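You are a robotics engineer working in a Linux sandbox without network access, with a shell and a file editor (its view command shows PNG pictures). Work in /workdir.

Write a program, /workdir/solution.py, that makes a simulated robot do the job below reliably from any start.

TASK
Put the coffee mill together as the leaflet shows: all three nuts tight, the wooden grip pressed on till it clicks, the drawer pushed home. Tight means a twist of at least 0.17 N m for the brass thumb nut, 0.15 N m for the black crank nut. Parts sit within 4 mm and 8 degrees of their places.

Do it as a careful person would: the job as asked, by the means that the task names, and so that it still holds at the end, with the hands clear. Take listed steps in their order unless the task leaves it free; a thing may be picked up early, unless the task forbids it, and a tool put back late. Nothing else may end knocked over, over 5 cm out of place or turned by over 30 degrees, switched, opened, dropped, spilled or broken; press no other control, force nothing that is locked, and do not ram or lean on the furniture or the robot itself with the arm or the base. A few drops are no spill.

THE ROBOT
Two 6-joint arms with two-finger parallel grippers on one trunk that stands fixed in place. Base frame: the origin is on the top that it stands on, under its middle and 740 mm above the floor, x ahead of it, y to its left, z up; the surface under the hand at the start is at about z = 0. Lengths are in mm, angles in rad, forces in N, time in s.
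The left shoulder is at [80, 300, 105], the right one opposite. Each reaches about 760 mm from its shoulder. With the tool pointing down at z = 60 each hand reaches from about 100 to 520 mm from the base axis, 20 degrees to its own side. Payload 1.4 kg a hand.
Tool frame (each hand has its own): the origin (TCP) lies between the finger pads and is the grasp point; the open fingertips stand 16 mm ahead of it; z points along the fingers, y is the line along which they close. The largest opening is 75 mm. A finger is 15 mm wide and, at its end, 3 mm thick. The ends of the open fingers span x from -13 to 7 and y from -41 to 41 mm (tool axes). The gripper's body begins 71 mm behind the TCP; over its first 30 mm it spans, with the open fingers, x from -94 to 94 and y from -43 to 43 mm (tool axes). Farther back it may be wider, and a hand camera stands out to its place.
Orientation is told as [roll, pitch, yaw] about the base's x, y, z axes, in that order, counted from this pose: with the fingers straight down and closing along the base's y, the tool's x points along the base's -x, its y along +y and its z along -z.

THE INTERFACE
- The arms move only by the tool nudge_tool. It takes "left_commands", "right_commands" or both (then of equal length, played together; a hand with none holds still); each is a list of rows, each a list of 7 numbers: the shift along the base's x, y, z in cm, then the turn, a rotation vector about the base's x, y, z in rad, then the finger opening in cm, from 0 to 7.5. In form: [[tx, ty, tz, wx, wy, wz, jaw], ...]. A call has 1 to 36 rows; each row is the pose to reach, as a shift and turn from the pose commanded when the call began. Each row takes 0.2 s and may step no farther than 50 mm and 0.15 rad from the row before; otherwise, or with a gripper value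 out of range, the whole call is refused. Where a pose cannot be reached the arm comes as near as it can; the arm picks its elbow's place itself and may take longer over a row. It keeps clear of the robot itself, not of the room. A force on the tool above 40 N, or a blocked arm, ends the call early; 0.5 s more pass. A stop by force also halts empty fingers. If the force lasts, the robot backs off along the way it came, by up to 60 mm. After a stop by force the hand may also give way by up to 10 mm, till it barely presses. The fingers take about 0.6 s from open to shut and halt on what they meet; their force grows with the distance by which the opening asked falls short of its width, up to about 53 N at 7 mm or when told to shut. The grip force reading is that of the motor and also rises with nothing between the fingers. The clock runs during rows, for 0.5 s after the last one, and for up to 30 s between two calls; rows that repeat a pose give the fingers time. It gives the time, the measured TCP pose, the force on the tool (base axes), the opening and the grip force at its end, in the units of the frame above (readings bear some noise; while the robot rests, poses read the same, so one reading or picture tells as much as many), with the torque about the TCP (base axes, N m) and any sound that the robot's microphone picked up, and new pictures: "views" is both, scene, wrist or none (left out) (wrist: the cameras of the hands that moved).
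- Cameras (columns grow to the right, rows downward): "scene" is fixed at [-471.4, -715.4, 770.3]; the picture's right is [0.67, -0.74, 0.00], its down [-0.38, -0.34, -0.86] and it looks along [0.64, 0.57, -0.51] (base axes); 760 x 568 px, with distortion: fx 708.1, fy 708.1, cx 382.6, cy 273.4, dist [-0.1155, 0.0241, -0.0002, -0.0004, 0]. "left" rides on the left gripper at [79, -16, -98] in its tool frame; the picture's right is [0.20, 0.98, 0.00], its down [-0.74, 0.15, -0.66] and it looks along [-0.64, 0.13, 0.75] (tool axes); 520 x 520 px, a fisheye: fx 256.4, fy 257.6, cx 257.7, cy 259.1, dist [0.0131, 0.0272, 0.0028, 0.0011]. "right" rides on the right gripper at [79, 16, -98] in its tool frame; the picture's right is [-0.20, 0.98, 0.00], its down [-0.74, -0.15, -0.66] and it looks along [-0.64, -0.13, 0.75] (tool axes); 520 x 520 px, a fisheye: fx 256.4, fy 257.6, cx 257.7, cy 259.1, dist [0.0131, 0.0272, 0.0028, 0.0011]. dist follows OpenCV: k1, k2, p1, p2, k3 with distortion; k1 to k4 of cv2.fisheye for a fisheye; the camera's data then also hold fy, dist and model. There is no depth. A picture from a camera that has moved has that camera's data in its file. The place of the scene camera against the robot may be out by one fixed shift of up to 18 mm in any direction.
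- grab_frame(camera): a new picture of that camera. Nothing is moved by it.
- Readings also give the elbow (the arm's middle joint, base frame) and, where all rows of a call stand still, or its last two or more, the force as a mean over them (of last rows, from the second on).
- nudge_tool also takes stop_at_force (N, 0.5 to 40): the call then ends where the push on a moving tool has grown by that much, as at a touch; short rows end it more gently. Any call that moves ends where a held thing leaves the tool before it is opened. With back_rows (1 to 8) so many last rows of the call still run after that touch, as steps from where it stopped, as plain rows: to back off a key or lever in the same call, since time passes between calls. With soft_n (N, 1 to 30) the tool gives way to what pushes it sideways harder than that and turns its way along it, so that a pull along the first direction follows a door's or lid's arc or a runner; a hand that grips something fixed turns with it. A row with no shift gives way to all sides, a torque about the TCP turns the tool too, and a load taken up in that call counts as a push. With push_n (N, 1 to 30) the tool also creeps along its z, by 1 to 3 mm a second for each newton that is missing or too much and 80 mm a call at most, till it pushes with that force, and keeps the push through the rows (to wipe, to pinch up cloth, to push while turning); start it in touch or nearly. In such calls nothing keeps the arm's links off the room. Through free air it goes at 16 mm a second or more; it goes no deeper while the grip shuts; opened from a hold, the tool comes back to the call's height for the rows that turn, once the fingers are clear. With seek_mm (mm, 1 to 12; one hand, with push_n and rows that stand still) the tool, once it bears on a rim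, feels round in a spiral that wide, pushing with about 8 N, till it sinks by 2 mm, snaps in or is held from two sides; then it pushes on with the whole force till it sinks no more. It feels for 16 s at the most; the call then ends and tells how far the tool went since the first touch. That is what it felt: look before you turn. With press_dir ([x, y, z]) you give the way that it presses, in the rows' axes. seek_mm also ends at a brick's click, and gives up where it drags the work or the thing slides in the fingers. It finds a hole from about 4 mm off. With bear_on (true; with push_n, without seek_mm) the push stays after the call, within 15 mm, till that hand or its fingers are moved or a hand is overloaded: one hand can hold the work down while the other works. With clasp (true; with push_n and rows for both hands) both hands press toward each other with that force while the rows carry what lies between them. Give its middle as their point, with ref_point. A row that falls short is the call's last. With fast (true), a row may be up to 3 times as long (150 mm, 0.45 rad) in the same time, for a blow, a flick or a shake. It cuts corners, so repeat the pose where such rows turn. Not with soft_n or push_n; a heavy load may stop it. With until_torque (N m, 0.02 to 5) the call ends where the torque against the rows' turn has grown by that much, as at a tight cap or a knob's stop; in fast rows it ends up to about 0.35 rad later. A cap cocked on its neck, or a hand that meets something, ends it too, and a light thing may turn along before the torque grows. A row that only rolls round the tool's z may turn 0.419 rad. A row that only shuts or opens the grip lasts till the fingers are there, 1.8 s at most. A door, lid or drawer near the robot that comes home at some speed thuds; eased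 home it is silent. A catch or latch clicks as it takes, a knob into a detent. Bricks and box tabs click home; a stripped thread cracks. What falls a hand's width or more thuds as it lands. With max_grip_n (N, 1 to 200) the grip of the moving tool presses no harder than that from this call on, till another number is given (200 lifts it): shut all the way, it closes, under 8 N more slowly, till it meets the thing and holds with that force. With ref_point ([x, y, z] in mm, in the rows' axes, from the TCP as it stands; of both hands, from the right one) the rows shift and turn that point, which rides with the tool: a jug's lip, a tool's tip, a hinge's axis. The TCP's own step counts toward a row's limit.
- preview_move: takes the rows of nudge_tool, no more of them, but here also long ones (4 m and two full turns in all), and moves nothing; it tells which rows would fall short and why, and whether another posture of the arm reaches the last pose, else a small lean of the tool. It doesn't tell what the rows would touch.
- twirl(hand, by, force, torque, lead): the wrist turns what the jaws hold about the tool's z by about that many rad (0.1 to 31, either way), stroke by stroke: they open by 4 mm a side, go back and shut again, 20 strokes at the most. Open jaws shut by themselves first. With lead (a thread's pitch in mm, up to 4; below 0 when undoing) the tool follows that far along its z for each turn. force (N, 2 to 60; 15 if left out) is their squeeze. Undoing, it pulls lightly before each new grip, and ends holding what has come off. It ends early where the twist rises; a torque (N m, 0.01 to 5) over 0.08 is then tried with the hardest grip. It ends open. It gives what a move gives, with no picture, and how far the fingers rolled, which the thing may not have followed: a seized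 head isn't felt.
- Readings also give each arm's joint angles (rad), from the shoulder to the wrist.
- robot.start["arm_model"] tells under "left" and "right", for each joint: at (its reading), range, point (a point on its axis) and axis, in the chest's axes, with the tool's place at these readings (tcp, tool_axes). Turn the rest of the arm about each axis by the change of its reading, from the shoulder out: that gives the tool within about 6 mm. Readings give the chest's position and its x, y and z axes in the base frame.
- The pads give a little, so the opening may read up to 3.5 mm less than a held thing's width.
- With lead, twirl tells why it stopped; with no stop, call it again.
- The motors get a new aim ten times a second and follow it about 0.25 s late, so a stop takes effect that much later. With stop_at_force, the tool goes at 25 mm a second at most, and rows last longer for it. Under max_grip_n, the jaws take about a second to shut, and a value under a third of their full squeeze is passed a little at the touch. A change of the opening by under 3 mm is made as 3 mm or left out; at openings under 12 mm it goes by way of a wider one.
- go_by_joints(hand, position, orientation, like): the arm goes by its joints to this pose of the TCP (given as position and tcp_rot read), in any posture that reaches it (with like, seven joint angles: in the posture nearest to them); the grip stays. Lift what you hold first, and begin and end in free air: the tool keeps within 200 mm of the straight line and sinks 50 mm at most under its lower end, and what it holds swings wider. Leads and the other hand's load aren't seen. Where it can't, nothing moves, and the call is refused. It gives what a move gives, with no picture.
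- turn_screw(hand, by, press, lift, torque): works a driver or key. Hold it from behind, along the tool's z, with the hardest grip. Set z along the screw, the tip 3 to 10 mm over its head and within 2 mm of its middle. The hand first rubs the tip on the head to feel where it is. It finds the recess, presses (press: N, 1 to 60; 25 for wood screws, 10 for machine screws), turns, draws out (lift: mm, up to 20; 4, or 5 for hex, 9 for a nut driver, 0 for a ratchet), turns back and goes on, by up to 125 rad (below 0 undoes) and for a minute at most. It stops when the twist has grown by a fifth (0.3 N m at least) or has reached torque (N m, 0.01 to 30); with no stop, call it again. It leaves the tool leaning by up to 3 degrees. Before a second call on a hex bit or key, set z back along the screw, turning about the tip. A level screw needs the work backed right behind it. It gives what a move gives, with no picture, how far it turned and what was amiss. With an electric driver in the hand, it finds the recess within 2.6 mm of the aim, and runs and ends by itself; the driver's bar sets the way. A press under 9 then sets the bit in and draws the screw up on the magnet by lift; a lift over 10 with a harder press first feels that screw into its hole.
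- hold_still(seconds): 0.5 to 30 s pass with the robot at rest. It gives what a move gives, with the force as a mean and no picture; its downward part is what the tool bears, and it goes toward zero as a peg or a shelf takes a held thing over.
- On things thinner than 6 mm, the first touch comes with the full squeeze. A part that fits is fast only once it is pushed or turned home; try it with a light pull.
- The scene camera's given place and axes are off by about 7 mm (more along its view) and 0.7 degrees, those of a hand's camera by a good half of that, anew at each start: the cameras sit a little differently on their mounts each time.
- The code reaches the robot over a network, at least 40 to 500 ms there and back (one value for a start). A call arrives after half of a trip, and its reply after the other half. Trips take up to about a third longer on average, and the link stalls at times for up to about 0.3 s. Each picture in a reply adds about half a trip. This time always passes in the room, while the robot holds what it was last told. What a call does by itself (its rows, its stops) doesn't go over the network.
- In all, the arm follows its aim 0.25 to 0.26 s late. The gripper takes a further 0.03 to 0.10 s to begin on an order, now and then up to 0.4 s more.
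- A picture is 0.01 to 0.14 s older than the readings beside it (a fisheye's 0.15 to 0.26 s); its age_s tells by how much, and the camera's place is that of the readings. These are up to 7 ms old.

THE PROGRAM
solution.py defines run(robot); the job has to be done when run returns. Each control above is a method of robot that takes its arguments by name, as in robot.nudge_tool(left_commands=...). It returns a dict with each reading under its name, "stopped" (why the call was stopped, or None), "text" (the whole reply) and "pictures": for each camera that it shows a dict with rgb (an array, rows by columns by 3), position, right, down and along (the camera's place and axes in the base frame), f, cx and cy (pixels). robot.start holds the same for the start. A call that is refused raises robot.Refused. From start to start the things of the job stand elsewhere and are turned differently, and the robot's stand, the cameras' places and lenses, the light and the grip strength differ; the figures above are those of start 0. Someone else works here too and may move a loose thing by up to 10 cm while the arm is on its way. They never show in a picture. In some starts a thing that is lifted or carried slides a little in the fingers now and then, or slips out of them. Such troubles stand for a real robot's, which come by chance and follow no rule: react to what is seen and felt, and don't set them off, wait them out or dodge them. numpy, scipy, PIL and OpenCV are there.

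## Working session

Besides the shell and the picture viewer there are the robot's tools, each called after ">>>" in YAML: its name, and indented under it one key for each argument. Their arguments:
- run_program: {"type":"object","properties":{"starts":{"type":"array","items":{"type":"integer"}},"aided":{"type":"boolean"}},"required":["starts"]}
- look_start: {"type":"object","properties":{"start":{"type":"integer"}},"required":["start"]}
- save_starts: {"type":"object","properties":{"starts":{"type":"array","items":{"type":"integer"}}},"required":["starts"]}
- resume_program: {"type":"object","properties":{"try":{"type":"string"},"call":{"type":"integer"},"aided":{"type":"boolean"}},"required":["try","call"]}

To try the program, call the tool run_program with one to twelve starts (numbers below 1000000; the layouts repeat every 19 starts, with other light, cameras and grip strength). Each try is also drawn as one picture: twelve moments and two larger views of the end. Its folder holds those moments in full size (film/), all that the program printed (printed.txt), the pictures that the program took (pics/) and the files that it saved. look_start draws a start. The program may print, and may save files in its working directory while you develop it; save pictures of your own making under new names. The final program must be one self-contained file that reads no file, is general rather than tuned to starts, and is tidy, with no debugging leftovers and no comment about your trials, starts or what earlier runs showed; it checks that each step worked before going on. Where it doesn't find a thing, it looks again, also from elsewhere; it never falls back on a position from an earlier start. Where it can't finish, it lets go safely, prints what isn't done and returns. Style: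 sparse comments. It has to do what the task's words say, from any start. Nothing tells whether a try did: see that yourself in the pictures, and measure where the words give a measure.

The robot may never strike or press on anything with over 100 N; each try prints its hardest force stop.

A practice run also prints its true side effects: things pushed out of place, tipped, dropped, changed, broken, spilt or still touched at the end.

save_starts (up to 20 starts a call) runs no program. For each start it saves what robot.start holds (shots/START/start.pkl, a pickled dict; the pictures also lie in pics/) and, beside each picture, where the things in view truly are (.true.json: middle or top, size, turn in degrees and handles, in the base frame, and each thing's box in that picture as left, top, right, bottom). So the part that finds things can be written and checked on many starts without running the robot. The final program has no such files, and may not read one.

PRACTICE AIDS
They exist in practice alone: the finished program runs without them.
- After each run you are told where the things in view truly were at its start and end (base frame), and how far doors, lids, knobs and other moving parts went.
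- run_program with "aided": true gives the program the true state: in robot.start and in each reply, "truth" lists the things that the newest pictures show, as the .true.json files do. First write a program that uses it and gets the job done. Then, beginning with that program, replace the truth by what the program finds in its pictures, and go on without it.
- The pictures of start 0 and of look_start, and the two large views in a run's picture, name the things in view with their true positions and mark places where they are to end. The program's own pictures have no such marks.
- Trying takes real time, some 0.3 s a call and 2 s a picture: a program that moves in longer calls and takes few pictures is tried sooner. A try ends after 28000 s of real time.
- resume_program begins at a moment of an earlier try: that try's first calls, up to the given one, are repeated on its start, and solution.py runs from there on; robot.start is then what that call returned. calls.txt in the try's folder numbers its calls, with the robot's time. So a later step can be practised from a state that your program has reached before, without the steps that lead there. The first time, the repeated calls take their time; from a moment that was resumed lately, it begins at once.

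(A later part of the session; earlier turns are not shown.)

```bash
cd /workdir/dev; cat solids.py view.py parts.py
```

```text
class Lathe:
    """Solid of revolution about z; the (r, z) outline runs anticlockwise."""

    def __init__(self, outline, at=(0, 0, 0), R=np.eye(3)):
        self.T = pose(R, at)
        self.Ti = inv(self.T)
        self.a = np.array(outline, float)
        self.d = np.roll(self.a, -1, 0) - self.a
        self.length = np.linalg.norm(self.d, axis=1)
        self.n = np.c_[self.d[:, 1], -self.d[:, 0]] / self.length[:, None]
        self.crease = (self.n * np.roll(self.n, 1, 0)).sum(1) < 0.85
        self.low = self.a[:, 1].min() - 1
        grid = np.zeros((int((self.a[:, 1].max() - self.low + 2) * 4), int(self.a[:, 0].max() * 4 + 8)), np.uint8)
        cv2.fillPoly(grid, [np.round((self.a - [0, self.low]) * 64).astype(np.int32)], 1, shift=4)
        self.grid = cv2.erode(grid, np.ones((5, 5), np.uint8)) > 0
        ring = np.arange(16) * np.pi / 8
        self.corners = apply(self.T, [(r * np.cos(t), r * np.sin(t), z) for r, z in self.a for t in ring])

    def inside(self, P):
        P = apply(self.Ti, P)
        h, w = self.grid.shape
        i = np.clip((P[..., 2] - self.low) * 4 + 0.5, 0, h - 1).astype(int)
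        j = np.minimum(np.hypot(P[..., 0], P[..., 1]) * 4 + 0.5, w - 1).astype(int)
        return self.grid[i, j]

    def edges(self, eye, step):
        """Edge samples seen from the eye: points, tangents, kinds (0 none, 1 crease, 2 contour)."""
        e = apply(self.Ti, eye)
        rho, phi = np.hypot(e[0], e[1]) + 1e-6, np.arctan2(e[1], e[0])
        offset = self.n[:, 1] * (e[2] - self.a[:, 1]) - self.n[:, 0] * self.a[:, 0]
        i, u = spread(np.where(self.a[:, 0] > 0.1, np.maximum(2 * np.pi * self.a[:, 0] / step, 10), 0))
        t = phi + 2 * np.pi * u
        here = self.n[i, 0] * rho * np.cos(t - phi) + offset[i] > 0
        last = self.n[i - 1, 0] * rho * np.cos(t - phi) + offset[i - 1] > 0
        P = [np.c_[self.a[i, 0] * np.cos(t), self.a[i, 0] * np.sin(t), self.a[i, 1]]]
        D = [np.c_[-np.sin(t), np.cos(t), 0 * t]]
        kind = [np.where(here != last, 2, here & self.crease[i])]
        wall = (np.abs(self.n[:, 0]) > 0.05) & (self.a[:, 0] + self.d[:, 0] / 2 > 0.1)
        i, u = spread(np.where(wall, self.length / step + 0.5, 0))
        c = -offset[i] / (self.n[i, 0] * rho)
        r, z = (self.a[i] + self.d[i] * u[:, None]).T
        dr, dz = (self.d[i] / self.length[i, None]).T
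        for sign in (-1, 1):
            t = phi + sign * np.arccos(np.clip(c, -1, 1))
            P.append(np.c_[r * np.cos(t), r * np.sin(t), z])
            D.append(np.c_[dr * np.cos(t), dr * np.sin(t), dz])
            kind.append(2 * ((np.abs(c) < 1) & (self.n[i, 0] > 0)))
        return apply(self.T, np.vstack(P)), np.vstack(D) @ self.T[:3, :3].T, np.concatenate(kind)


class Hull:
    """Convex solid spanned by its corners."""

    def __init__(self, corners):
        self.corners = np.array(corners, float)
        hull = ConvexHull(self.corners)
        self.planes = np.unique(hull.equations.round(5), axis=0)
        ends, faces = [], []
        for f, around in enumerate(hull.neighbors):
            for k, g in enumerate(around):
                if g > f and hull.equations[f, :3] @ hull.equations[g, :3] < 0.9999:
                    ends.append(sorted(np.delete(hull.simplices[f], k)))
                    faces.append(hull.equations[[f, g]])
        order = sorted(range(len(ends)), key=ends.__getitem__)
        ends, self.faces = self.corners[np.array(ends)[order]], np.array(faces)[order]
        self.a, self.d = ends[:, 0], ends[:, 1] - ends[:, 0]
        self.length = np.linalg.norm(self.d, axis=1)
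        self.crease = (self.faces[:, 0, :3] * self.faces[:, 1, :3]).sum(1) < 0.85

    def inside(self, P):
        return (P @ self.planes[:, :3].T + self.planes[:, 3]).max(-1) < -0.35

    def edges(self, eye, step):
        front = self.faces[..., :3] @ eye + self.faces[..., 3] > 0
        kind = np.where(front[:, 0] != front[:, 1], 2, front[:, 0] & self.crease)
        i, u = spread(self.length / step + 0.5)
        kind = np.minimum(kind[i], self.limit[i, (u * 40).astype(int)])
        return self.a[i] + self.d[i] * u[:, None], self.d[i] / self.length[i, None], kind

    def join(self, shape):
        """Drops edges that run flush into a neighbouring solid."""
        P = self.a[:, None] + self.d[:, None] * ((np.arange(40) + 0.5) / 40)[:, None]
        n, m = 0.7 * self.faces[:, None, 0, :3], 0.7 * self.faces[:, None, 1, :3]
        covered = shape.inside(P + n - m) | shape.inside(P - n + m)
        self.limit = np.where(covered, shape.inside(P + n + m), 2)


def spread(counts):
    counts = counts.astype(int)
    i = np.repeat(np.arange(len(counts)), counts)
    return i, (np.arange(len(i)) - (np.cumsum(counts) - counts)[i] + 0.5) / counts[i]


def box(x0, x1, y0, y1, z0, z1):
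    return Hull([(x, y, z) for x in (x0, x1) for y in (y0, y1) for z in (z0, z1)])


def tube(inner, outer, z0, z1, at=(0, 0, 0)):
    return Lathe([(inner, z0), (outer, z0), (outer, z1), (inner, z1)], at)


class Shape:
    def __init__(self, *solids):
        self.solids = solids
        self.corners = np.vstack([s.corners for s in solids])
        self.low, self.high = self.corners.min(0), self.corners.max(0)
        self.middle = (self.low + self.high) / 2
        self.radius = np.linalg.norm(self.corners - self.middle, axis=1).max()
        self.bounds = [(s.corners.min(0) - 0.5, s.corners.max(0) + 0.5) for s in solids]
        self.steps = [round(np.linalg.norm(high - low) / 45, 1) for low, high in self.bounds]
        for s in solids:
            if isinstance(s, Hull):
                s.join(self)

    def inside(self, P):
        flat = P.reshape(-1, 3)
        hit = np.zeros(len(flat), bool)
        for s, (low, high) in zip(self.solids, self.bounds):
            near = np.flatnonzero((flat[:, 2] > low[2]) & (flat[:, 2] < high[2]))
            near = near[((flat[near] > low) & (flat[near] < high)).all(1)]
            if len(near):
                hit[near] |= s.inside(flat[near])
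        return hit.reshape(P.shape[:-1])

    def hides(self, P, eye):
        """Which points are hidden from the eye by this shape (both in its frame)."""
        far = np.linalg.norm(eye - P, axis=1)
        ray = (eye - P) / far[:, None]
        ray[np.abs(ray) < 1e-6] = 1e-6
        a, b = (self.low - P) / ray, (self.high - P) / ray
        t0, t1 = np.maximum(np.minimum(a, b).max(1), 0.7), np.minimum(np.maximum(a, b).min(1), far)
        hidden, k = np.zeros(len(P), bool), np.flatnonzero(t1 > t0)
        if len(k):
            u = np.linspace(0, 1, int(min(14 + (t1 - t0).max() / 2, 60))) ** 1.5
            t = t0[k, None] + (t1 - t0)[k, None] * u
            hidden[k] = self.inside(P[k, None] + ray[k, None] * t[..., None]).any(1)
        return hidden

    def all_edges(self, eye, step):
        found = [s.edges(eye, max(step, least)) for s, least in zip(self.solids, self.steps)]
        return [np.concatenate(a) for a in zip(*found)]

    def edges(self, eye, step):
        P, D, kind = self.all_edges(eye, step)
        k = np.flatnonzero(kind)
        k = k[~self.hides(P[k], eye)]
        return P[k], D[k], kind[k], k
class View:
    """A picture with its lens, its camera pose and its colour gradients."""

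    def __init__(self, pic, C=None):
        self.lens = Lens(pic)
        self.C = camera_pose(pic) if C is None else C
        self.rgb = np.asarray(pic['rgb'])[..., :3].astype(np.float32)
        smooth = cv2.GaussianBlur(self.rgb, (0, 0), 0.8)
        self.gx = cv2.Sobel(smooth, -1, 1, 0, scale=0.125)
        self.gy = cv2.Sobel(smooth, -1, 0, 1, scale=0.125)
        self.level = cv2.GaussianBlur(smooth.mean(2), (0, 0), 1.5) + 25
        h, w = self.level.shape
        y, x = np.mgrid[:h, :w]
        self.valid = (x > 2) & (y > 2) & (x < w - 3) & (y < h - 3)
        if self.lens.fisheye:
            self.valid &= np.hypot(x - w / 2, y - h / 2) < 0.555 * w
        self.depth = np.where(self.valid, 1e4, 0).astype(np.float32)
        self.depth[372:] = 0
        self.log = np.log(smooth + 4)
        self.screens, self.materials = [], None

    def on_plane(self, uv, z):
        rays = self.lens.rays(uv) @ self.C[:3, :3].T
        return self.C[:3, 3] + rays * (z - self.C[2, 3]) / np.minimum(rays[..., 2:], -1e-3)

    def balance(self, table):
        """Sets the colours against that of the table top, which it measures if enough of it is in view."""
        uv = np.argwhere(self.valid[::5, ::5])[:, ::-1] * 5
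        x, y, _ = self.on_plane(uv, 0).T
        colour = self.log[uv[:, 1], uv[:, 0]][(np.abs(x - 290) < 290) & (np.abs(y) < 600)]
        green = colour[(colour[:, 1] - colour[:, 0] > 0.09) & (colour[:, 1] > 3.9)]
        if len(green) > 250:
            table = np.median(green[green[:, 1] > np.percentile(green[:, 1], 30)], 0)
        r, g, b = (self.log - np.float32(table)).transpose(2, 0, 1)
        self.colour = np.dstack([r - g, b - g, g])
        return table

    def mask_hand(self, mount, gap):
        """Notes for each pixel how far the camera sees before its own hand is in the way."""
        top, bottom = 180, 366
        y, x = np.mgrid[top:bottom:2, :self.depth.shape[1]:2]
        rays = self.lens.rays(np.stack([x, y], -1) + 0.5) @ mount[:3, :3].T
        near = np.full(x.shape, 1e4, np.float32)
        for sign in (1, -1):
            eye, ray = mount[:3, 3] * [1, sign, 1] - [0, gap / 2, 0], rays * [1, sign, 1]
            for part in FINGER.solids:
                slope = ray @ part.planes[:, :3].T + 1e-9
                t = (0.6 - part.planes[:, 3] - part.planes[:, :3] @ eye) / slope
                enter, leave = np.where(slope < 0, t, 0).max(-1), np.where(slope > 0, t, 1e4).min(-1)
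                near = np.where(enter < leave, np.minimum(near, enter + 3), near)
        near = cv2.erode(np.kron(near, np.ones((2, 2))).astype(np.float32), np.ones((3, 3), np.uint8))
        self.depth[top:bottom] = np.minimum(self.depth[top:bottom], near[:, :self.depth.shape[1]])
        self.depth[bottom:] = 0
        self.valid = self.depth > 1e3

    def sees(self, uv, far=1e3):
        h, w = self.depth.shape
        row, col = np.clip(uv[..., 1] + 0.5, 0, h - 1).astype(int), np.clip(uv[..., 0] + 0.5, 0, w - 1).astype(int)
        return self.depth[row, col] > far

    def pixels(self, P):
        return self.lens.project(apply(inv(self.C), P))

    def outline(self, shape, T, others=(), px=3.0):
        """Visible edge samples of a shape whose pose in the camera's frame is T."""
        eye = inv(T)[:3, 3]
        step = px * np.linalg.norm(eye - shape.middle) / self.lens.f[0]
        P, D, kind, index = shape.edges(eye, step)
        Q = apply(T, P)
        uv = self.lens.project(Q)
        along = self.lens.project(Q + 0.1 * D @ T[:3, :3].T) - uv
        size = np.linalg.norm(along, axis=1)
        far = np.linalg.norm(Q, axis=1)
        keep = self.sees(uv, far) & (Q[:, 2] > 5) & (size * far > 0.03 * self.lens.f[0])
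        for other, U in [*others, *self.screens]:
            if other is not shape and keep.any():
                Ui = inv(U)
                keep[keep] = ~other.hides(apply(Ui, Q[keep]), Ui[:3, 3])
        along = along[keep] / size[keep, None]
        return Outline(P[keep], uv[keep], np.c_[-along[:, 1], along[:, 0]], kind[keep], far[keep], index[keep], step)

    def across(self, uv, normal):
        """Gradient across the edge, and how far it stands out as an edge of that direction (0 to 1)."""
        gx, gy = sample(self.gx, uv), sample(self.gy, uv)
        nx, ny = normal[..., :1], normal[..., 1:]
        g2, t2 = ((gx * nx + gy * ny) ** 2).sum(-1), ((gy * nx - gx * ny) ** 2).sum(-1)
        contrast = g2 / (0.055 * sample(self.level, uv)) ** 2
        return np.sqrt(g2), contrast / (1 + contrast) * (g2 / (g2 + t2 + 1e-6)) ** 3

    def peaks(self, line, reach):
        s = np.arange(-reach - 1.0, reach + 2)
        uv = line.uv[:, None] + line.normal[:, None] * s[:, None]
        g, quality = self.across(uv, line.normal[:, None])
        a, b, c = g[:, :-2], g[:, 1:-1], g[:, 2:]
        top = (b > a) & (b >= c) & self.sees(uv[:, 1:-1], line.far[:, None])
        place = s[1:-1] + np.where(top, 0.5 * (a - c) / np.minimum(a - 2 * b + c, -1e-6), 0)
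        return place, top * quality[:, 1:-1] * np.sqrt(b / (g.max(1, keepdims=True) + 1e-6))


Outline = namedtuple('Outline', 'points uv normal kind far index step')
Fit = namedtuple('Fit', 'x cov score seen')


def sample(image, uv):
    flat = np.ascontiguousarray(uv, np.float32).reshape(-1, 2)
    if not len(flat):
        return np.zeros(uv.shape[:-1] + image.shape[2:], np.float32)
    grid = np.resize(flat, (-(-len(flat) // 256), 256, 2))
    out = cv2.remap(image, grid, None, cv2.INTER_LINEAR, borderMode=cv2.BORDER_REPLICATE)
    return out.reshape((-1,) + image.shape[2:])[:len(flat)].reshape(uv.shape[:-1] + image.shape[2:])


def moved(T, x, about=None):
    """T shifted by x[:3] and turned by x[3:] about a point (outer axes)."""
    R, c = rot(x[3:6]), T[:3, 3] if about is None else about
    return pose(R @ T[:3, :3], R @ (T[:3, 3] - c) + c + x[:3])


def match(place, quality, shift, width):
    gap = place - shift[:, None]
    w = quality * np.exp(-0.5 * (gap / width) ** 2)
    total = w.sum(1)
    return (w * place).sum(1) / (total + 1e-9), total / (total + 0.2), total


def fit(items, poses, prior, x=None, reaches=(7, 4, 2, 2)):
    """Edge fit of the (view, shape) items; poses(x) gives their poses in the cameras' frames."""
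    prior = np.asarray(prior, float)
    info = np.diag(prior ** -2.0) if prior.ndim == 1 else np.linalg.inv(prior)
    n = len(info)
    x = np.zeros(n) if x is None else np.array(x, float)
    H, score, seen = info, np.zeros(len(items)), np.zeros(len(items), int)
    for reach in reaches:
        Ts, nudged = poses(x), [poses(x + 1e-4 * e) for e in np.eye(n)]
        J, found, owner, weight = [], [], [], []
        for k, (view, shape) in enumerate(items):
            others = [(s, T) for (v, s), T in zip(items, Ts) if v is view]
            line = view.outline(shape, Ts[k], others)
            dT = np.array([U[k][:3] for U in nudged])
            uv = view.lens.project(line.points @ dT[:, :, :3].transpose(0, 2, 1) + dT[:, None, :, 3])
            J.append(((uv - line.uv) * line.normal).sum(-1).T / 1e-4)
            found.append(view.peaks(line, reach))
            owner.append(np.full(len(line.uv), k))
            weight.append(np.where(line.kind == 2, 1.0, 0.4))
        J, owner, weight = np.vstack(J), np.concatenate(owner), np.concatenate(weight)
        place, quality = (np.vstack(a) for a in zip(*found))
        dx = np.zeros(n)
        for width in np.geomspace(max(reach / 1.6, 1.0), max(reach / 4, 0.7), 8):
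            target, w, _ = match(place, quality, J @ dx, width)
            w = w * weight / (2.5 * width ** 2)
            H = info + J.T @ (J * w[:, None])
            dx = np.linalg.solve(H, J.T @ (w * target) - info @ x)
        x = x + dx
        support = np.minimum(match(place, quality, J @ dx, 0.8)[2], 1)
        seen = np.bincount(owner, minlength=len(items))
        score = np.bincount(owner, support * weight, len(items)) / (np.bincount(owner, weight, len(items)) + 1e-6)
    return Fit(x, np.linalg.inv(H), score, seen)
def loft(*sections):
    corners = [[(x, y, z) for x in (far, near) for y in (inner, outer)] for z, far, near, inner, outer in sections]
    return Shape(*(Hull(a + b) for a, b in zip(corners, corners[1:])))


def stepped(bore, neck, step, radius, height):
    return Shape(Lathe([(bore, 0), (neck, 0), (neck, step), (radius, step), (radius, height), (bore, height)]))


FINGER = loft((13.5, -2.05, 7.87, -0.59, 2.27), (10.8, -7.0, 6.96, -0.43, 3.37), (-11.85, -29.2, 6.96, 0.89, 7.38),
              (-54.1, -66.1, 6.96, 3.36, 24.9), (-62.0, -74.1, 6.96, 3.82, 24.9))
STUDS = [vec(47, 47, 0), vec(-47, -47, 0)]
TOP = 83.9
BOARD = 8.0

SHAPES = dict(
    board=Shape(box(-120, 120, -100, 100, 0, BOARD)),
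    leaflet=Shape(Hull([(x, y + d, z) for x in (-210, 210) for y, z in ((-96.5, 0), (37, 265)) for d in (0, 3)]),
                  box(-210, 210, -95, 96.5, 0, 2)),
    dish=Shape(Lathe([(0, 0), (18, 0), (26, 20), (23.5, 20), (17, 4), (0, 4)]),
               Lathe([(17.5 * np.sin(a), 22 - 17.5 * np.cos(a)) for a in np.linspace(0, np.pi, 13)])),
    body=Shape(
        box(-66.7, 66.7, -66.7, 66.7, 0, 11.9), box(-57.2, -29.2, -57.2, 57.2, 11, 73.4),
        box(29.2, 57.2, -57.2, 57.2, 11, 73.4), box(-56, 56, -56.6, 56.6, 50.6, 73.4), box(-56, 56, 49, 56.6, 11, 72),
        box(-64.9, 64.9, -64.9, 64.9, 72.4, TOP), tube(23.1, 25.7, TOP, 87.6), tube(15.2, 15.25, TOP, TOP + 0.05),
        *(tube(0, 2.85, TOP - 1, 96, s) for s in STUDS)),
    ring=Shape(Lathe([(14.6, 0), (21.7, 0), (21.7, 16), (18.3, 16)])),
    spindle=Shape(
        Lathe([(0, 0), (3, 0), (3, 15), (13.5, 15), (13.5, 26.5), (5.4, 42.2), (4.9, 42.2), (4.9, 88.3), (0, 88.3)]),
        box(-3.25, 3.25, -3.25, 3.25, 87.3, 98.5), tube(0, 2.9, 97.5, 110.2)),
    cup=Shape(tube(14.8, 17.9, BOARD, 33)),
    hopper=Shape(
        Lathe([(26.8, 0), (29.75, 0), (29.75, 16.8), (24.15, 21.7), (29.2, 34.8), (30.4, 52.1), (27.65, 52.1),
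               (26.7, 34.8), (18.3, 21.7), (26.8, 15.8)]), tube(8.35, 11.8, 46, 50.1),
        *(s for g in (-1, 1) for s in (box(g * 28, g * 60.5, -8.8, 8.8, 0.6, 4.7), box(g * 11, g * 28.6, -2.8, 2.8, 46, 49.3),
                                       tube(3.6, 10.9, 0.6, 4.7, (g * 66.5, 0, 0))))),
    nut=stepped(3.1, 7.15, 7.1, 12.2, 18.5),
    bush=stepped(5.1, 7.95, 8.65, 11.95, 16.5),
    cover=Shape(Lathe([(12.8, 0), (30.4, 0), (30.4, 3.25), (17.7, 3.25), (17.7, 12.6), (12.8, 12.6)])),
    crank=Shape(
        box(-10, -3.25, -10, 10, 0, 12.2), box(3.25, 10, -10, 10, 0, 12.2), box(-10, 10, -10, -3.25, 0, 12.2),
        box(-10, 10, 3.25, 10, 0, 12.2), box(9, 81, -5.7, 5.7, 4.5, 9), tube(0, 8.9, 4.1, 11, (85.2, 0, 0)),
        tube(0, 3.95, 10, 28.2, (85.2, 0, 0))),
    washer=Shape(tube(4.2, 10.75, 0, 2.8)),
    cap=Shape(Lathe([(0, 12), (3.1, 12), (3.1, 0), (7.8, 0), (7.8, 10.8), (14, 10.8), (14, 19.9), (12.6, 21.6),
                     (9.3, 23.1), (0, 23.6)])),
    grip=Shape(Lathe([(0, 18), (4.4, 18), (4.4, 0), (8.75, 0), (9.6, 6.5), (13.2, 17), (14.4, 24.5), (13.6, 29.5),
                      (11.3, 33), (7.5, 35.2), (0, 35.8)])),
    drawer=Shape(
        box(-27.7, -24.4, -1, 95.5, 0.5, 36.8), box(24.4, 27.7, -1, 95.5, 0.5, 36.8), box(-27.7, 27.7, 92.2, 95.5, 0.5, 36.8),
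        box(-27.7, 27.7, -1, 2.5, 0.5, 36.8), box(-27.7, 27.7, -1, 95.5, 0.5, 3.8), box(-37.7, 37.7, -7.1, 0, 0, 45.75),
        Lathe([(0, 0), (3, 0), (3, 11.7), (8.75, 11.7), (8.75, 19.5), (0, 19.5)], (0, -7.1, 22.5), rx(np.pi / 2))))


def block(x0, x1, y0, y1, z0, z1):
    return pose(p=((x0 + x1) / 2, (y0 + y1) / 2, (z0 + z1) / 2)), vec(x1 - x0, y1 - y0, z1 - z0) / 2, -1


def post(radius, z0, z1, x=0, y=0, bore=None):
    wall = radius if bore is None else (radius - bore) / 2
    return pose(p=(x, y, (z0 + z1) / 2)), vec(wall, 1e3, (z1 - z0) / 2), radius - wall


BULK = dict(
    board=[block(-120, 120, -100, 100, 0, BOARD)],
    leaflet=[(pose(rx(-0.467), (0, -27, 132)), vec(212, 5, 150), -1), block(-210, 210, -97, 97, 0, 3)],
    dish=[post(27, 0, 21), post(18, 0, 40)],
    pegs=[post(5, 0, 20, -85, 55), block(45, 55, 47, 73, 0, 13), block(80, 90, -16, 16, 0, 16)],
    body=[block(-67.5, 67.5, -67.5, 67.5, 0, 12), block(-58, 58, -58, 58, 0, TOP), block(-65, 65, -65, 65, 72, TOP),
          post(26, TOP, 88), *(post(3, TOP, 97, *s[:2]) for s in STUDS)],
    ring=[post(22, 0, 16)], spindle=[post(13.5, 0, 35), post(5, 0, 88), post(4, 0, 111)], cup=[post(18, 0, 33)],
    hopper=[post(30.5, 0, 49.5), post(30.5, 40, 52, bore=27.5), block(-77.5, 77.5, -10, 10, 0, 5)],
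    nut=[post(7.5, 0, 8), post(12.5, 7, 19)], bush=[post(8, 0, 9), post(12, 8.5, 17)],
    cover=[post(30.5, 0, 3.5), post(18, 0, 13)],
    crank=[block(-10, 10, -10, 10, 0, 12), block(0, 85, -6, 6, 4, 9), post(9, 4, 11, 85), post(4, 4, 29, 85)],
    washer=[post(11, 0, 3)], cap=[post(8, 0, 11), post(14, 11, 24)], grip=[post(10, 0, 10), post(14.5, 10, 36)],
    drawer=[block(-28, 28, 0, 96, 0, 37), block(-38, 38, -7, 0, 0, 46), block(-9, 9, -27, 0, 13, 32)])


def kind(name):
    return name.rstrip('12')


@lru_cache(None)
def load_balls(name):
    """Small balls that cover a carried thing's corners."""
    corners = np.unique(np.rint(SHAPES[name].corners / 7), axis=0, return_index=True)[1]
    return np.c_[SHAPES[name].corners[corners], np.full(len(corners), 1.5)]


def placed(bulk, T):
    return [(T @ U, half, round_) for U, half, round_ in bulk]


class Obstacles:
    """Blocks, posts and tubes, with the clearance that they leave to a set of balls."""

    def __init__(self, items):
        self.items = list(items)
        frames = np.array([inv(U) for U, _, _ in self.items])
        self.R, self.t = frames[:, :3, :3], frames[:, :3, 3]
        self.half = np.array([h for _, h, _ in self.items])
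        self.round = np.array([r for _, _, r in self.items])

    def distances(self, P, pick=slice(None)):
        L = np.abs(P @ self.R[pick].transpose(0, 2, 1) + self.t[pick, None])
        radius = self.round[pick]
        k = radius >= 0
        L[k, :, 0] = np.abs(np.hypot(L[k, :, 0], L[k, :, 1]) - radius[k, None])
        L -= self.half[pick, None]
        return np.linalg.norm(np.maximum(L, 0), axis=2) + np.minimum(L.max(2), 0)

    def clearance(self, balls, enough=40.0):
        low, high = balls[:, :3].min(0), balls[:, :3].max(0)
        reach = np.linalg.norm(high - low) / 2 + balls[:, 3].max() + enough
        near = self.distances(((low + high) / 2)[None])[:, 0] < reach
        return (self.distances(balls[:, :3], near) - balls[:, 3]).min(initial=enough)
```

```bash
cd /workdir/dev; cat world.py plan.py job.py x1.py
```

```text
class World:
    """Where the things are."""

    def __init__(self, boards):
        self.boards = sorted(boards, key=lambda T: T[1, 3])
        self.things = {}
        self.fitted = {}
        self.cup = self.boards[1] @ pose(p=(5, -50, BOARD))

    def region(self):
        return (40, self.boards[0][1, 3] - 330), (540, self.boards[1][1, 3] + 230)

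    def without(self, name):
        other = World(self.boards)
        other.things = {n: T for n, T in self.things.items() if n != name}
        return other

    def fixed(self):
        return [block(-400, 1000, -900, 900, -60, 0), post(62, 0, 140, 0, 0), post(50, 0, 600, -20, 0),
                *(item for T in self.boards for item in placed(BULK['board'], T)), *placed(BULK['pegs'], self.boards[0]),
                *placed(BULK['cup'], self.boards[1] @ pose(p=(5, -50, 0)))]

    def bulk(self, *without):
        return [item for name, T in self.things.items() if name not in without for item in placed(BULK[kind(name)], T)]

    def taken(self, name):
        bases = [post(75, 0, 200, *shoulder(side)[:2]) for side in ('left', 'right')]
        cup = [] if name == 'spindle' else placed(BULK['cup'], self.boards[1] @ pose(p=(5, -50, 0)))
        return Obstacles(self.bulk(name) + bases + cup + [post(70, 0, 300, 0, 0)])

    def support(self, P):
        height = np.zeros(P.shape[:-1])
        for T in self.boards:
            height[(np.abs(apply(inv(T), P)[..., :2]) < [124, 104]).all(-1)] = BOARD
        return np.where((np.abs(apply(inv(self.boards[0]), P)[..., :2] - [85, 0]) < [5, 12]).all(-1), 16, height)

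    def leeway(self, name, T):
        """How far a thing found near T may be off it; it may lean where the ground under it is uneven."""
        under = self.support(apply(T, SHAPES[name].corners))
        if name == 'crank' or np.ptp(under) > 0 and name not in ('body', 'leaflet', 'washer'):
            return vec(5, 5, 3, 0.15, 0.15, 0.15)
        return vec(5, 5, 0.8, 0.03, 0.03, 0.15) * (1 if SHAPES[name].radius < 70 else vec(3, 3, 1, 0.2, 0.2, 1))

    def put_mill(self, T):
        self.things['body'] = T
        for name, seat in self.fitted.items():
            self.things[name] = T @ seat

    def mark_fitted(self, name, T):
        self.fitted[name], self.things[name] = inv(self.things['body']) @ T, T

    def update(self, poses):
        self.put_mill(poses['body'])
        for name, T in poses.items():
            if name in self.fitted:
                self.mark_fitted(name, T)
            else:
                self.things[name] = T

    def shows(self, name):
        return dict(ring='hopper', bush='cover', washer='cap').get(name) not in self.fitted
Grasp = namedtuple('Grasp', 'pose width cost')
Plan = namedtuple('Plan', 'arm grasp pick place cost')

# Where a part is taken: the point between the pads, its width there, and the headings of the hand (degrees).
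HOLDS = dict(
    ring=[((0, 0, 11), 43.4, [0])], spindle=[((0, 0, 68), 9.8, [0]), ((0, 0, 80), 9.8, [0])],
    hopper=[((0, 0, 47), 60.4, range(0, 180, 15))], nut=[((0, 0, 14), 24.3, [0])], bush=[((0, 0, 14), 23.9, [0])],
    cover=[((0, 0, 9), 35.4, [0])], washer=[((0, 0, 1.4), 21.5, [0])], cap=[((0, 0, 15.3), 28, [0])],
    grip=[((0, 0, 24), 28.8, [0])], crank=[((x, 0, 7), 11.4, [0, 180]) for x in (24, 36)],
    drawer=[((0, y, 26), 55.4, [90, 270]) for y in (14, 24)])
ROUND = np.radians(np.arange(0, 360, 10))


def turns(name):
    """Turns about its z that leave a part as it is."""
    return {0: ROUND, 180: [0, np.pi], 360: [0]}[LOOKS[name][2]]


def grasps(name, tilts=range(-50, 71, 10)):
    found = []
    for point, width, headings in HOLDS[name]:
        for heading in headings:
            for tilt in tilts:
                R = hand_frame(np.radians(heading), np.radians(tilt))
                for depth in (4, 8, 11):
                    G = pose(R, point - R @ vec(-1 + depth * tilt / 150, 0, depth))
                    found.append(Grasp(G, width, (tilt / 40) ** 2 + (depth / 11) ** 2))
    return found


def opened(width, room=7):
    return min(width + 2 * room, 75)


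def strain(arm, T, gaps, obstacles, least=1.0):
    """A cost for having the hand at T, or None where it cannot be."""
    q = arm.solve(T)
    if margin(q) < 0.05:
        return None
    hand = np.vstack([arm.hand_balls(T, gap) for gap in gaps])
    clear = obstacles.clearance(hand, least + 11)
    if clear < least or arm.body_clearance(q, hand, obstacles) < 8:
        return None
    return 0.5 * np.exp((least - clear) / 2.5) + np.exp((0.05 - margin(q)) / 0.08) + 0.08 * q[5] ** 2 + 0.1 * q[4] ** 2


def total(costs):
    """The sum of costs that are worked out one by one; None as soon as one is."""
    result = 0
    for cost in costs:
        if cost is None:
            return None
        result += cost
    return result


def backed(T, by):
    return T @ pose(p=(0, 0, -by))


def cheapest(options, cost):
    rated = [(c, k) for k, c in enumerate(map(cost, options)) if c is not None]
    return (min(rated)[0], options[min(rated)[1]]) if rated else (None, None)


def spun(name, T, G):
    return [T @ pose(rz(turn)) @ G for turn in turns(name)]


def pick_cost(arm, T, width, obstacles):
    if T[2, 2] > -0.55:
        return None
    gap = opened(width)
    stages = [(T, [gap, width], 1.2), (backed(T, 18), [gap], 2), (backed(T, 40), [gap], 4), (shifted(T, 35 * UP), [width], 3)]
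    return total(strain(arm, U, gaps, obstacles, least) for U, gaps, least in stages)


def place_cost(arm, T, width, obstacles, way):
    """`way` leads from the part's seat out into free air."""
    gap = opened(width, 4)
    stages = [(T, [width, gap], 0.6), (shifted(T, way), [width], 3), (shifted(T, way / 2), [width], 1.5),
              (shifted(T, 30 * UP), [gap], 1.5)]
    return total(strain(arm, U, gaps, obstacles, least) for U, gaps, least in stages)


def plan_carry(arms, name, start, goals, obstacles, way, choices=None, extra=None):
    """The cheapest way to take a part from its start to one of the goals in one go, or None."""
    best = None
    for grasp in sorted(choices or grasps(name), key=lambda g: g.cost):
        for arm in arms:
            if best and grasp.cost > best.cost - 0.6:
                return best
            pick, at = cheapest(spun(name, start, grasp.pose), lambda T: pick_cost(arm, T, grasp.width, obstacles[arm]))
            if pick is None or best and grasp.cost + pick > best.cost:
                continue
            ends = [T for goal in goals for T in spun(name, goal, grasp.pose)]
            place, to = cheapest(ends, lambda T: total(f() for f in (
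                lambda: place_cost(arm, T, grasp.width, obstacles[arm], way), lambda: extra(arm, T, grasp) if extra else 0)))
            if place is not None and (best is None or grasp.cost + pick + place < best.cost):
                best = Plan(arm, grasp, at, to, grasp.cost + pick + place)
    return best


def look_poses(arm, point, obstacles, far=165.0):
    """Joint readings from which the hand's camera sees a point clear of the fingers, easiest first."""
    found = []
    outward = np.arctan2(*(point - shoulder(arm.side))[1::-1])
    for reach in (far, far + 40, far + 90):
        for tilt in (0, 15, 30, 45):
            for swing in (0, -30, 30, -60, 60, -95, 95):
                for angle in (8, 24):
                    R = hand_frame(outward + np.radians(swing), np.radians(tilt))
                    T = pose(R, point - R @ (arm.mount[:3, 3] + reach * ry(-np.radians(angle))[:, 2]))
                    cost, eye = strain(arm, T, [75], obstacles, 14), apply(T, arm.mount[:3, 3])
                    if cost is not None:
                        hidden = obstacles.distances(np.linspace(point + unit(eye - point) * 25, eye, 16)).min() < 6
                        found.append((cost + (reach - far) / 60 + (tilt + angle - 20) ** 2 / 2500 + 3 * hidden, arm.solve(T), eye))
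    return sorted(found, key=lambda f: f[0])
# Height of each part's seat on the mill, the heights above it at which it must be lined up, and from how high it is let fall.
Seat = namedtuple('Seat', 'height gates drop')
SEATS = dict(
    ring=Seat(83.9, [4], 0), spindle=Seat(62, [38, 9], 0), hopper=Seat(83.5, [89, 44, 13], 0), nut=Seat(88.7, [8], 0),
    bush=Seat(125.3, [47, 25, 9], 0), cover=Seat(135.6, [37, 6], 0), crank=Seat(150.3, [22, 10], 0), washer=Seat(162.5, [10], 4.5),
    cap=Seat(165.3, [7], 0), grip=Seat(161.3, [18], 0))
LEAD_IN = 2.5
PITCH = 1.0


class Job(Lookout):
    def seats(self, name):
        T = pose(p=UP * SEATS[kind(name)].height)
        if name == 'hopper':
            T = T @ pose(rz(np.pi / 4))
        if kind(name) == 'nut':
            T = shifted(T, STUDS[int(name[3]) - 1])
        return self.world.things['body'] @ T

    def plan(self, name, goals, way, arms=None, **options):
        obstacles = Obstacles(self.scene(name))
        return plan_carry(arms or self.arms, kind(name), self.world.things[name], goals, dict.fromkeys(self.arms, obstacles), way, **options)

    def pick(self, name, plan):
        arm, world, width = self.use(plan.arm), self.world, plan.grasp.width
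        was = world.things[name]
        arm.jaw = min(width + 36, 75)
        arm.travel(arm.solve(backed(plan.pick, 40)), self.obstacles(arm), look=True)
        if (self.observe(arm, **{name: world.leeway(kind(name), was) * 0.5}).score[name] or 0) < 0.3:
            raise Trouble(f'the {kind(name)} is no longer there')
        T = shifted(plan.pick, middle(name, world.things[name]) - middle(name, was))
        if LOOKS[kind(name)][2]:
            T = world.things[name] @ inv(was) @ plan.pick
        arm.jaw = opened(width)
        arm.line(backed(T, 16))
        arm.line(T, 4)
        arm.settle(T, 1.0)
        arm.set_jaw(0, 40)
        #D note('gripped', name, arm.gap, width, change(T, arm.tool))
        if not width - 4.5 < arm.gap < width + 2:
            arm.set_jaw(opened(width))
            arm.line(backed(T, 40))
            raise Trouble(f'the {kind(name)} was missed')
        arm.held, arm.grasp = name, plan.grasp.pose @ inv(T) @ arm.tool
        arm.grasp = arm.grasp @ pose(p=(0, apply(inv(arm.grasp), plan.grasp.pose[:3, 3])[1], 0))
        del world.things[name]
        arm.line(shifted(arm.tool, UP * 35), 7)
        return arm

    def bring(self, name, **options):
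        world, free = self.world, SEATS[kind(name)].gates[0]
        self.locate(name)
        plan = self.plan(name, [shifted(self.seats(name), UP * SEATS[kind(name)].drop)], UP * (free + 10), **options)
        if plan is None:
            raise Trouble(f'there is no way to carry the {kind(name)}')
        #D note('plan', name, plan.arm.side, plan.cost, np.degrees(np.arccos(-plan.pick[2, 2])), np.degrees(np.arccos(-plan.place[2, 2])), plan.grasp.pose[:3, 3])
        spin = pose(rz(heading_of(inv(self.seats(name)) @ plan.place @ inv(plan.grasp.pose))))
        arm = self.pick(name, plan)

        def aim(height):
            return shifted(self.seats(name) @ spin @ arm.grasp, UP * height)

        arm.travel(arm.solve(aim(free + 14)), self.obstacles(arm), look=True)
        self.observe(arm, False, 1)
        return arm, aim

    def line_up(self, arm, aim, height):
        """Comes down to a height above the seat, correcting sideways by what the pictures show."""
        for above in (3, 1.5, 0.5, 0):
            arm.line(aim(height + above), 4, look=True)
            self.observe(arm, False, 0.3)
            off = change(aim(height), arm.tool)
            #D note('   off', off)
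            if np.hypot(*off[:2]) < 0.6:
                break

    def insert(self, arm, aim, gates, end):
        """Lowers the held part through its gates, feeling for the opening where it is held up."""
        for gate, next_ in zip(gates, [g + 5 for g in gates[1:]] + [end - 3]):
            self.line_up(arm, aim, gate + 2)
            for _ in range(3):
                stop = arm.slide(aim(next_), 2, stop_at_force=7)
                height = change(aim(0), arm.tool)[2]
                #D note('   down', bool(stop), change(aim(0), arm.tool), arm.get('contact_force'))
                if not stop or height < end + 2:
                    break
                self.seek(arm)

    def seek(self, arm, force=6, width=4):
        stop = arm.stay(push_n=force, seek_mm=width, press_dir=[0, 0, -1])
        #D note('   seek', stop, [(k, v) for k, v in arm.reply.items() if 'touch' in k], arm.reply['clock'])
        return stop

    def let_go(self, arm, name, aim):
        arm.set_jaw(opened(arm.gap, 4))
        self.world.mark_fitted(name, aim(0) @ inv(arm.grasp))
        arm.held = None

    def put_on(self, name, **options):
        arm, aim = self.bring(name, **options)
        seat = SEATS[kind(name)]
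        self.insert(arm, aim, seat.gates, seat.drop + 3 * bool(seat.drop))
        self.let_go(arm, name, aim)
        arm.line(shifted(arm.tool, UP * 30), 7, look=True)
        self.observe(arm, False, **{name: vec(0.7, 0.7, 4, 0.05, 0.05, 0.05)})


def run(robot):
    job = Job(robot)
    #D job = resumed(job)
    if not job.world:
        job.survey()
    for name in ['ring', 'spindle', 'hopper']:
        if name not in job.world.fitted:
            #D checkpoint(job, name)
            job.put_on(name)
    #D checkpoint(job, 'end')
def _run(robot):
    job = resumed(Job(robot)); robot = job.robot; w = job.world
    w.fitted['spindle'][2, 3] = 62; w.put_mill(flat(*w.things['body'][:2, 3], heading_of(w.things['body'])))
    c = job.seats('nut1')[:3, 3]; o = Obstacles(job.scene('nut1'))
    def extra(arm, T, g): return total(strain(arm, moved(T, vec(0, 0, 0, 0, 0, -a), c), [g.width], o) for a in (.7, 1.4, 2.0))
    arm, aim = job.bring('nut1', choices=grasps('nut', [15, 20])[1::3], extra=extra)
    def rep(tag, stop=None, pic=True):
        if pic: arm.snap()
        note('**', tag, stop and stop[:20], change(aim(0), arm.tool)[:3], arm.get('contact_force'), arm.get('torque')[2], arm.q[5], arm.gap, pic and ([t[:4] for t in truth(job, 'thumb') if t[0][2] > 50], [(t[0], t[2]) for t in truth(job, 'body')]))
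    job.line_up(arm, aim, 10)
    rep('down', arm.slide(aim(2), 2, stop_at_force=7)); job.seek(arm); rep('seek'); checkpoint(job, 'in')
    arm.set_jaw(36); rep('open'); arm.set_jaw(0, 15); rep('shut')
    turned = 0
    for k in range(24):
        c = job.seats('nut1')[:3, 3]; q0 = arm.q[5]
        stop = arm.swing(c, -1.95, .3 + 1.2 * (k == 0), until_torque=.12); turned += abs(arm.q[5] - q0); rep('turn', stop, k % 4 == 0 or bool(stop))
        if stop: break
        arm.set_jaw(38); T = aim(max(5.8 - turned / 6.28, 0))
        arm.trace([moved(T, vec(0, 0, 0, 0, 0, -a), c) for a in np.linspace(1.95, 0, 19)[1:]]); arm.settle(T, 1.5, 1)
        if k % 4 == 0: rep('back', pic=False)
        arm.set_jaw(0, 15)
    checkpoint(job, 'tight'); arm.set_jaw(0, 60)
    for k in range(22):
        stop = arm.swing(c, -.035 if k < 14 else -.07); rep('tight', stop, k % 7 == 0)
        if stop: break
```

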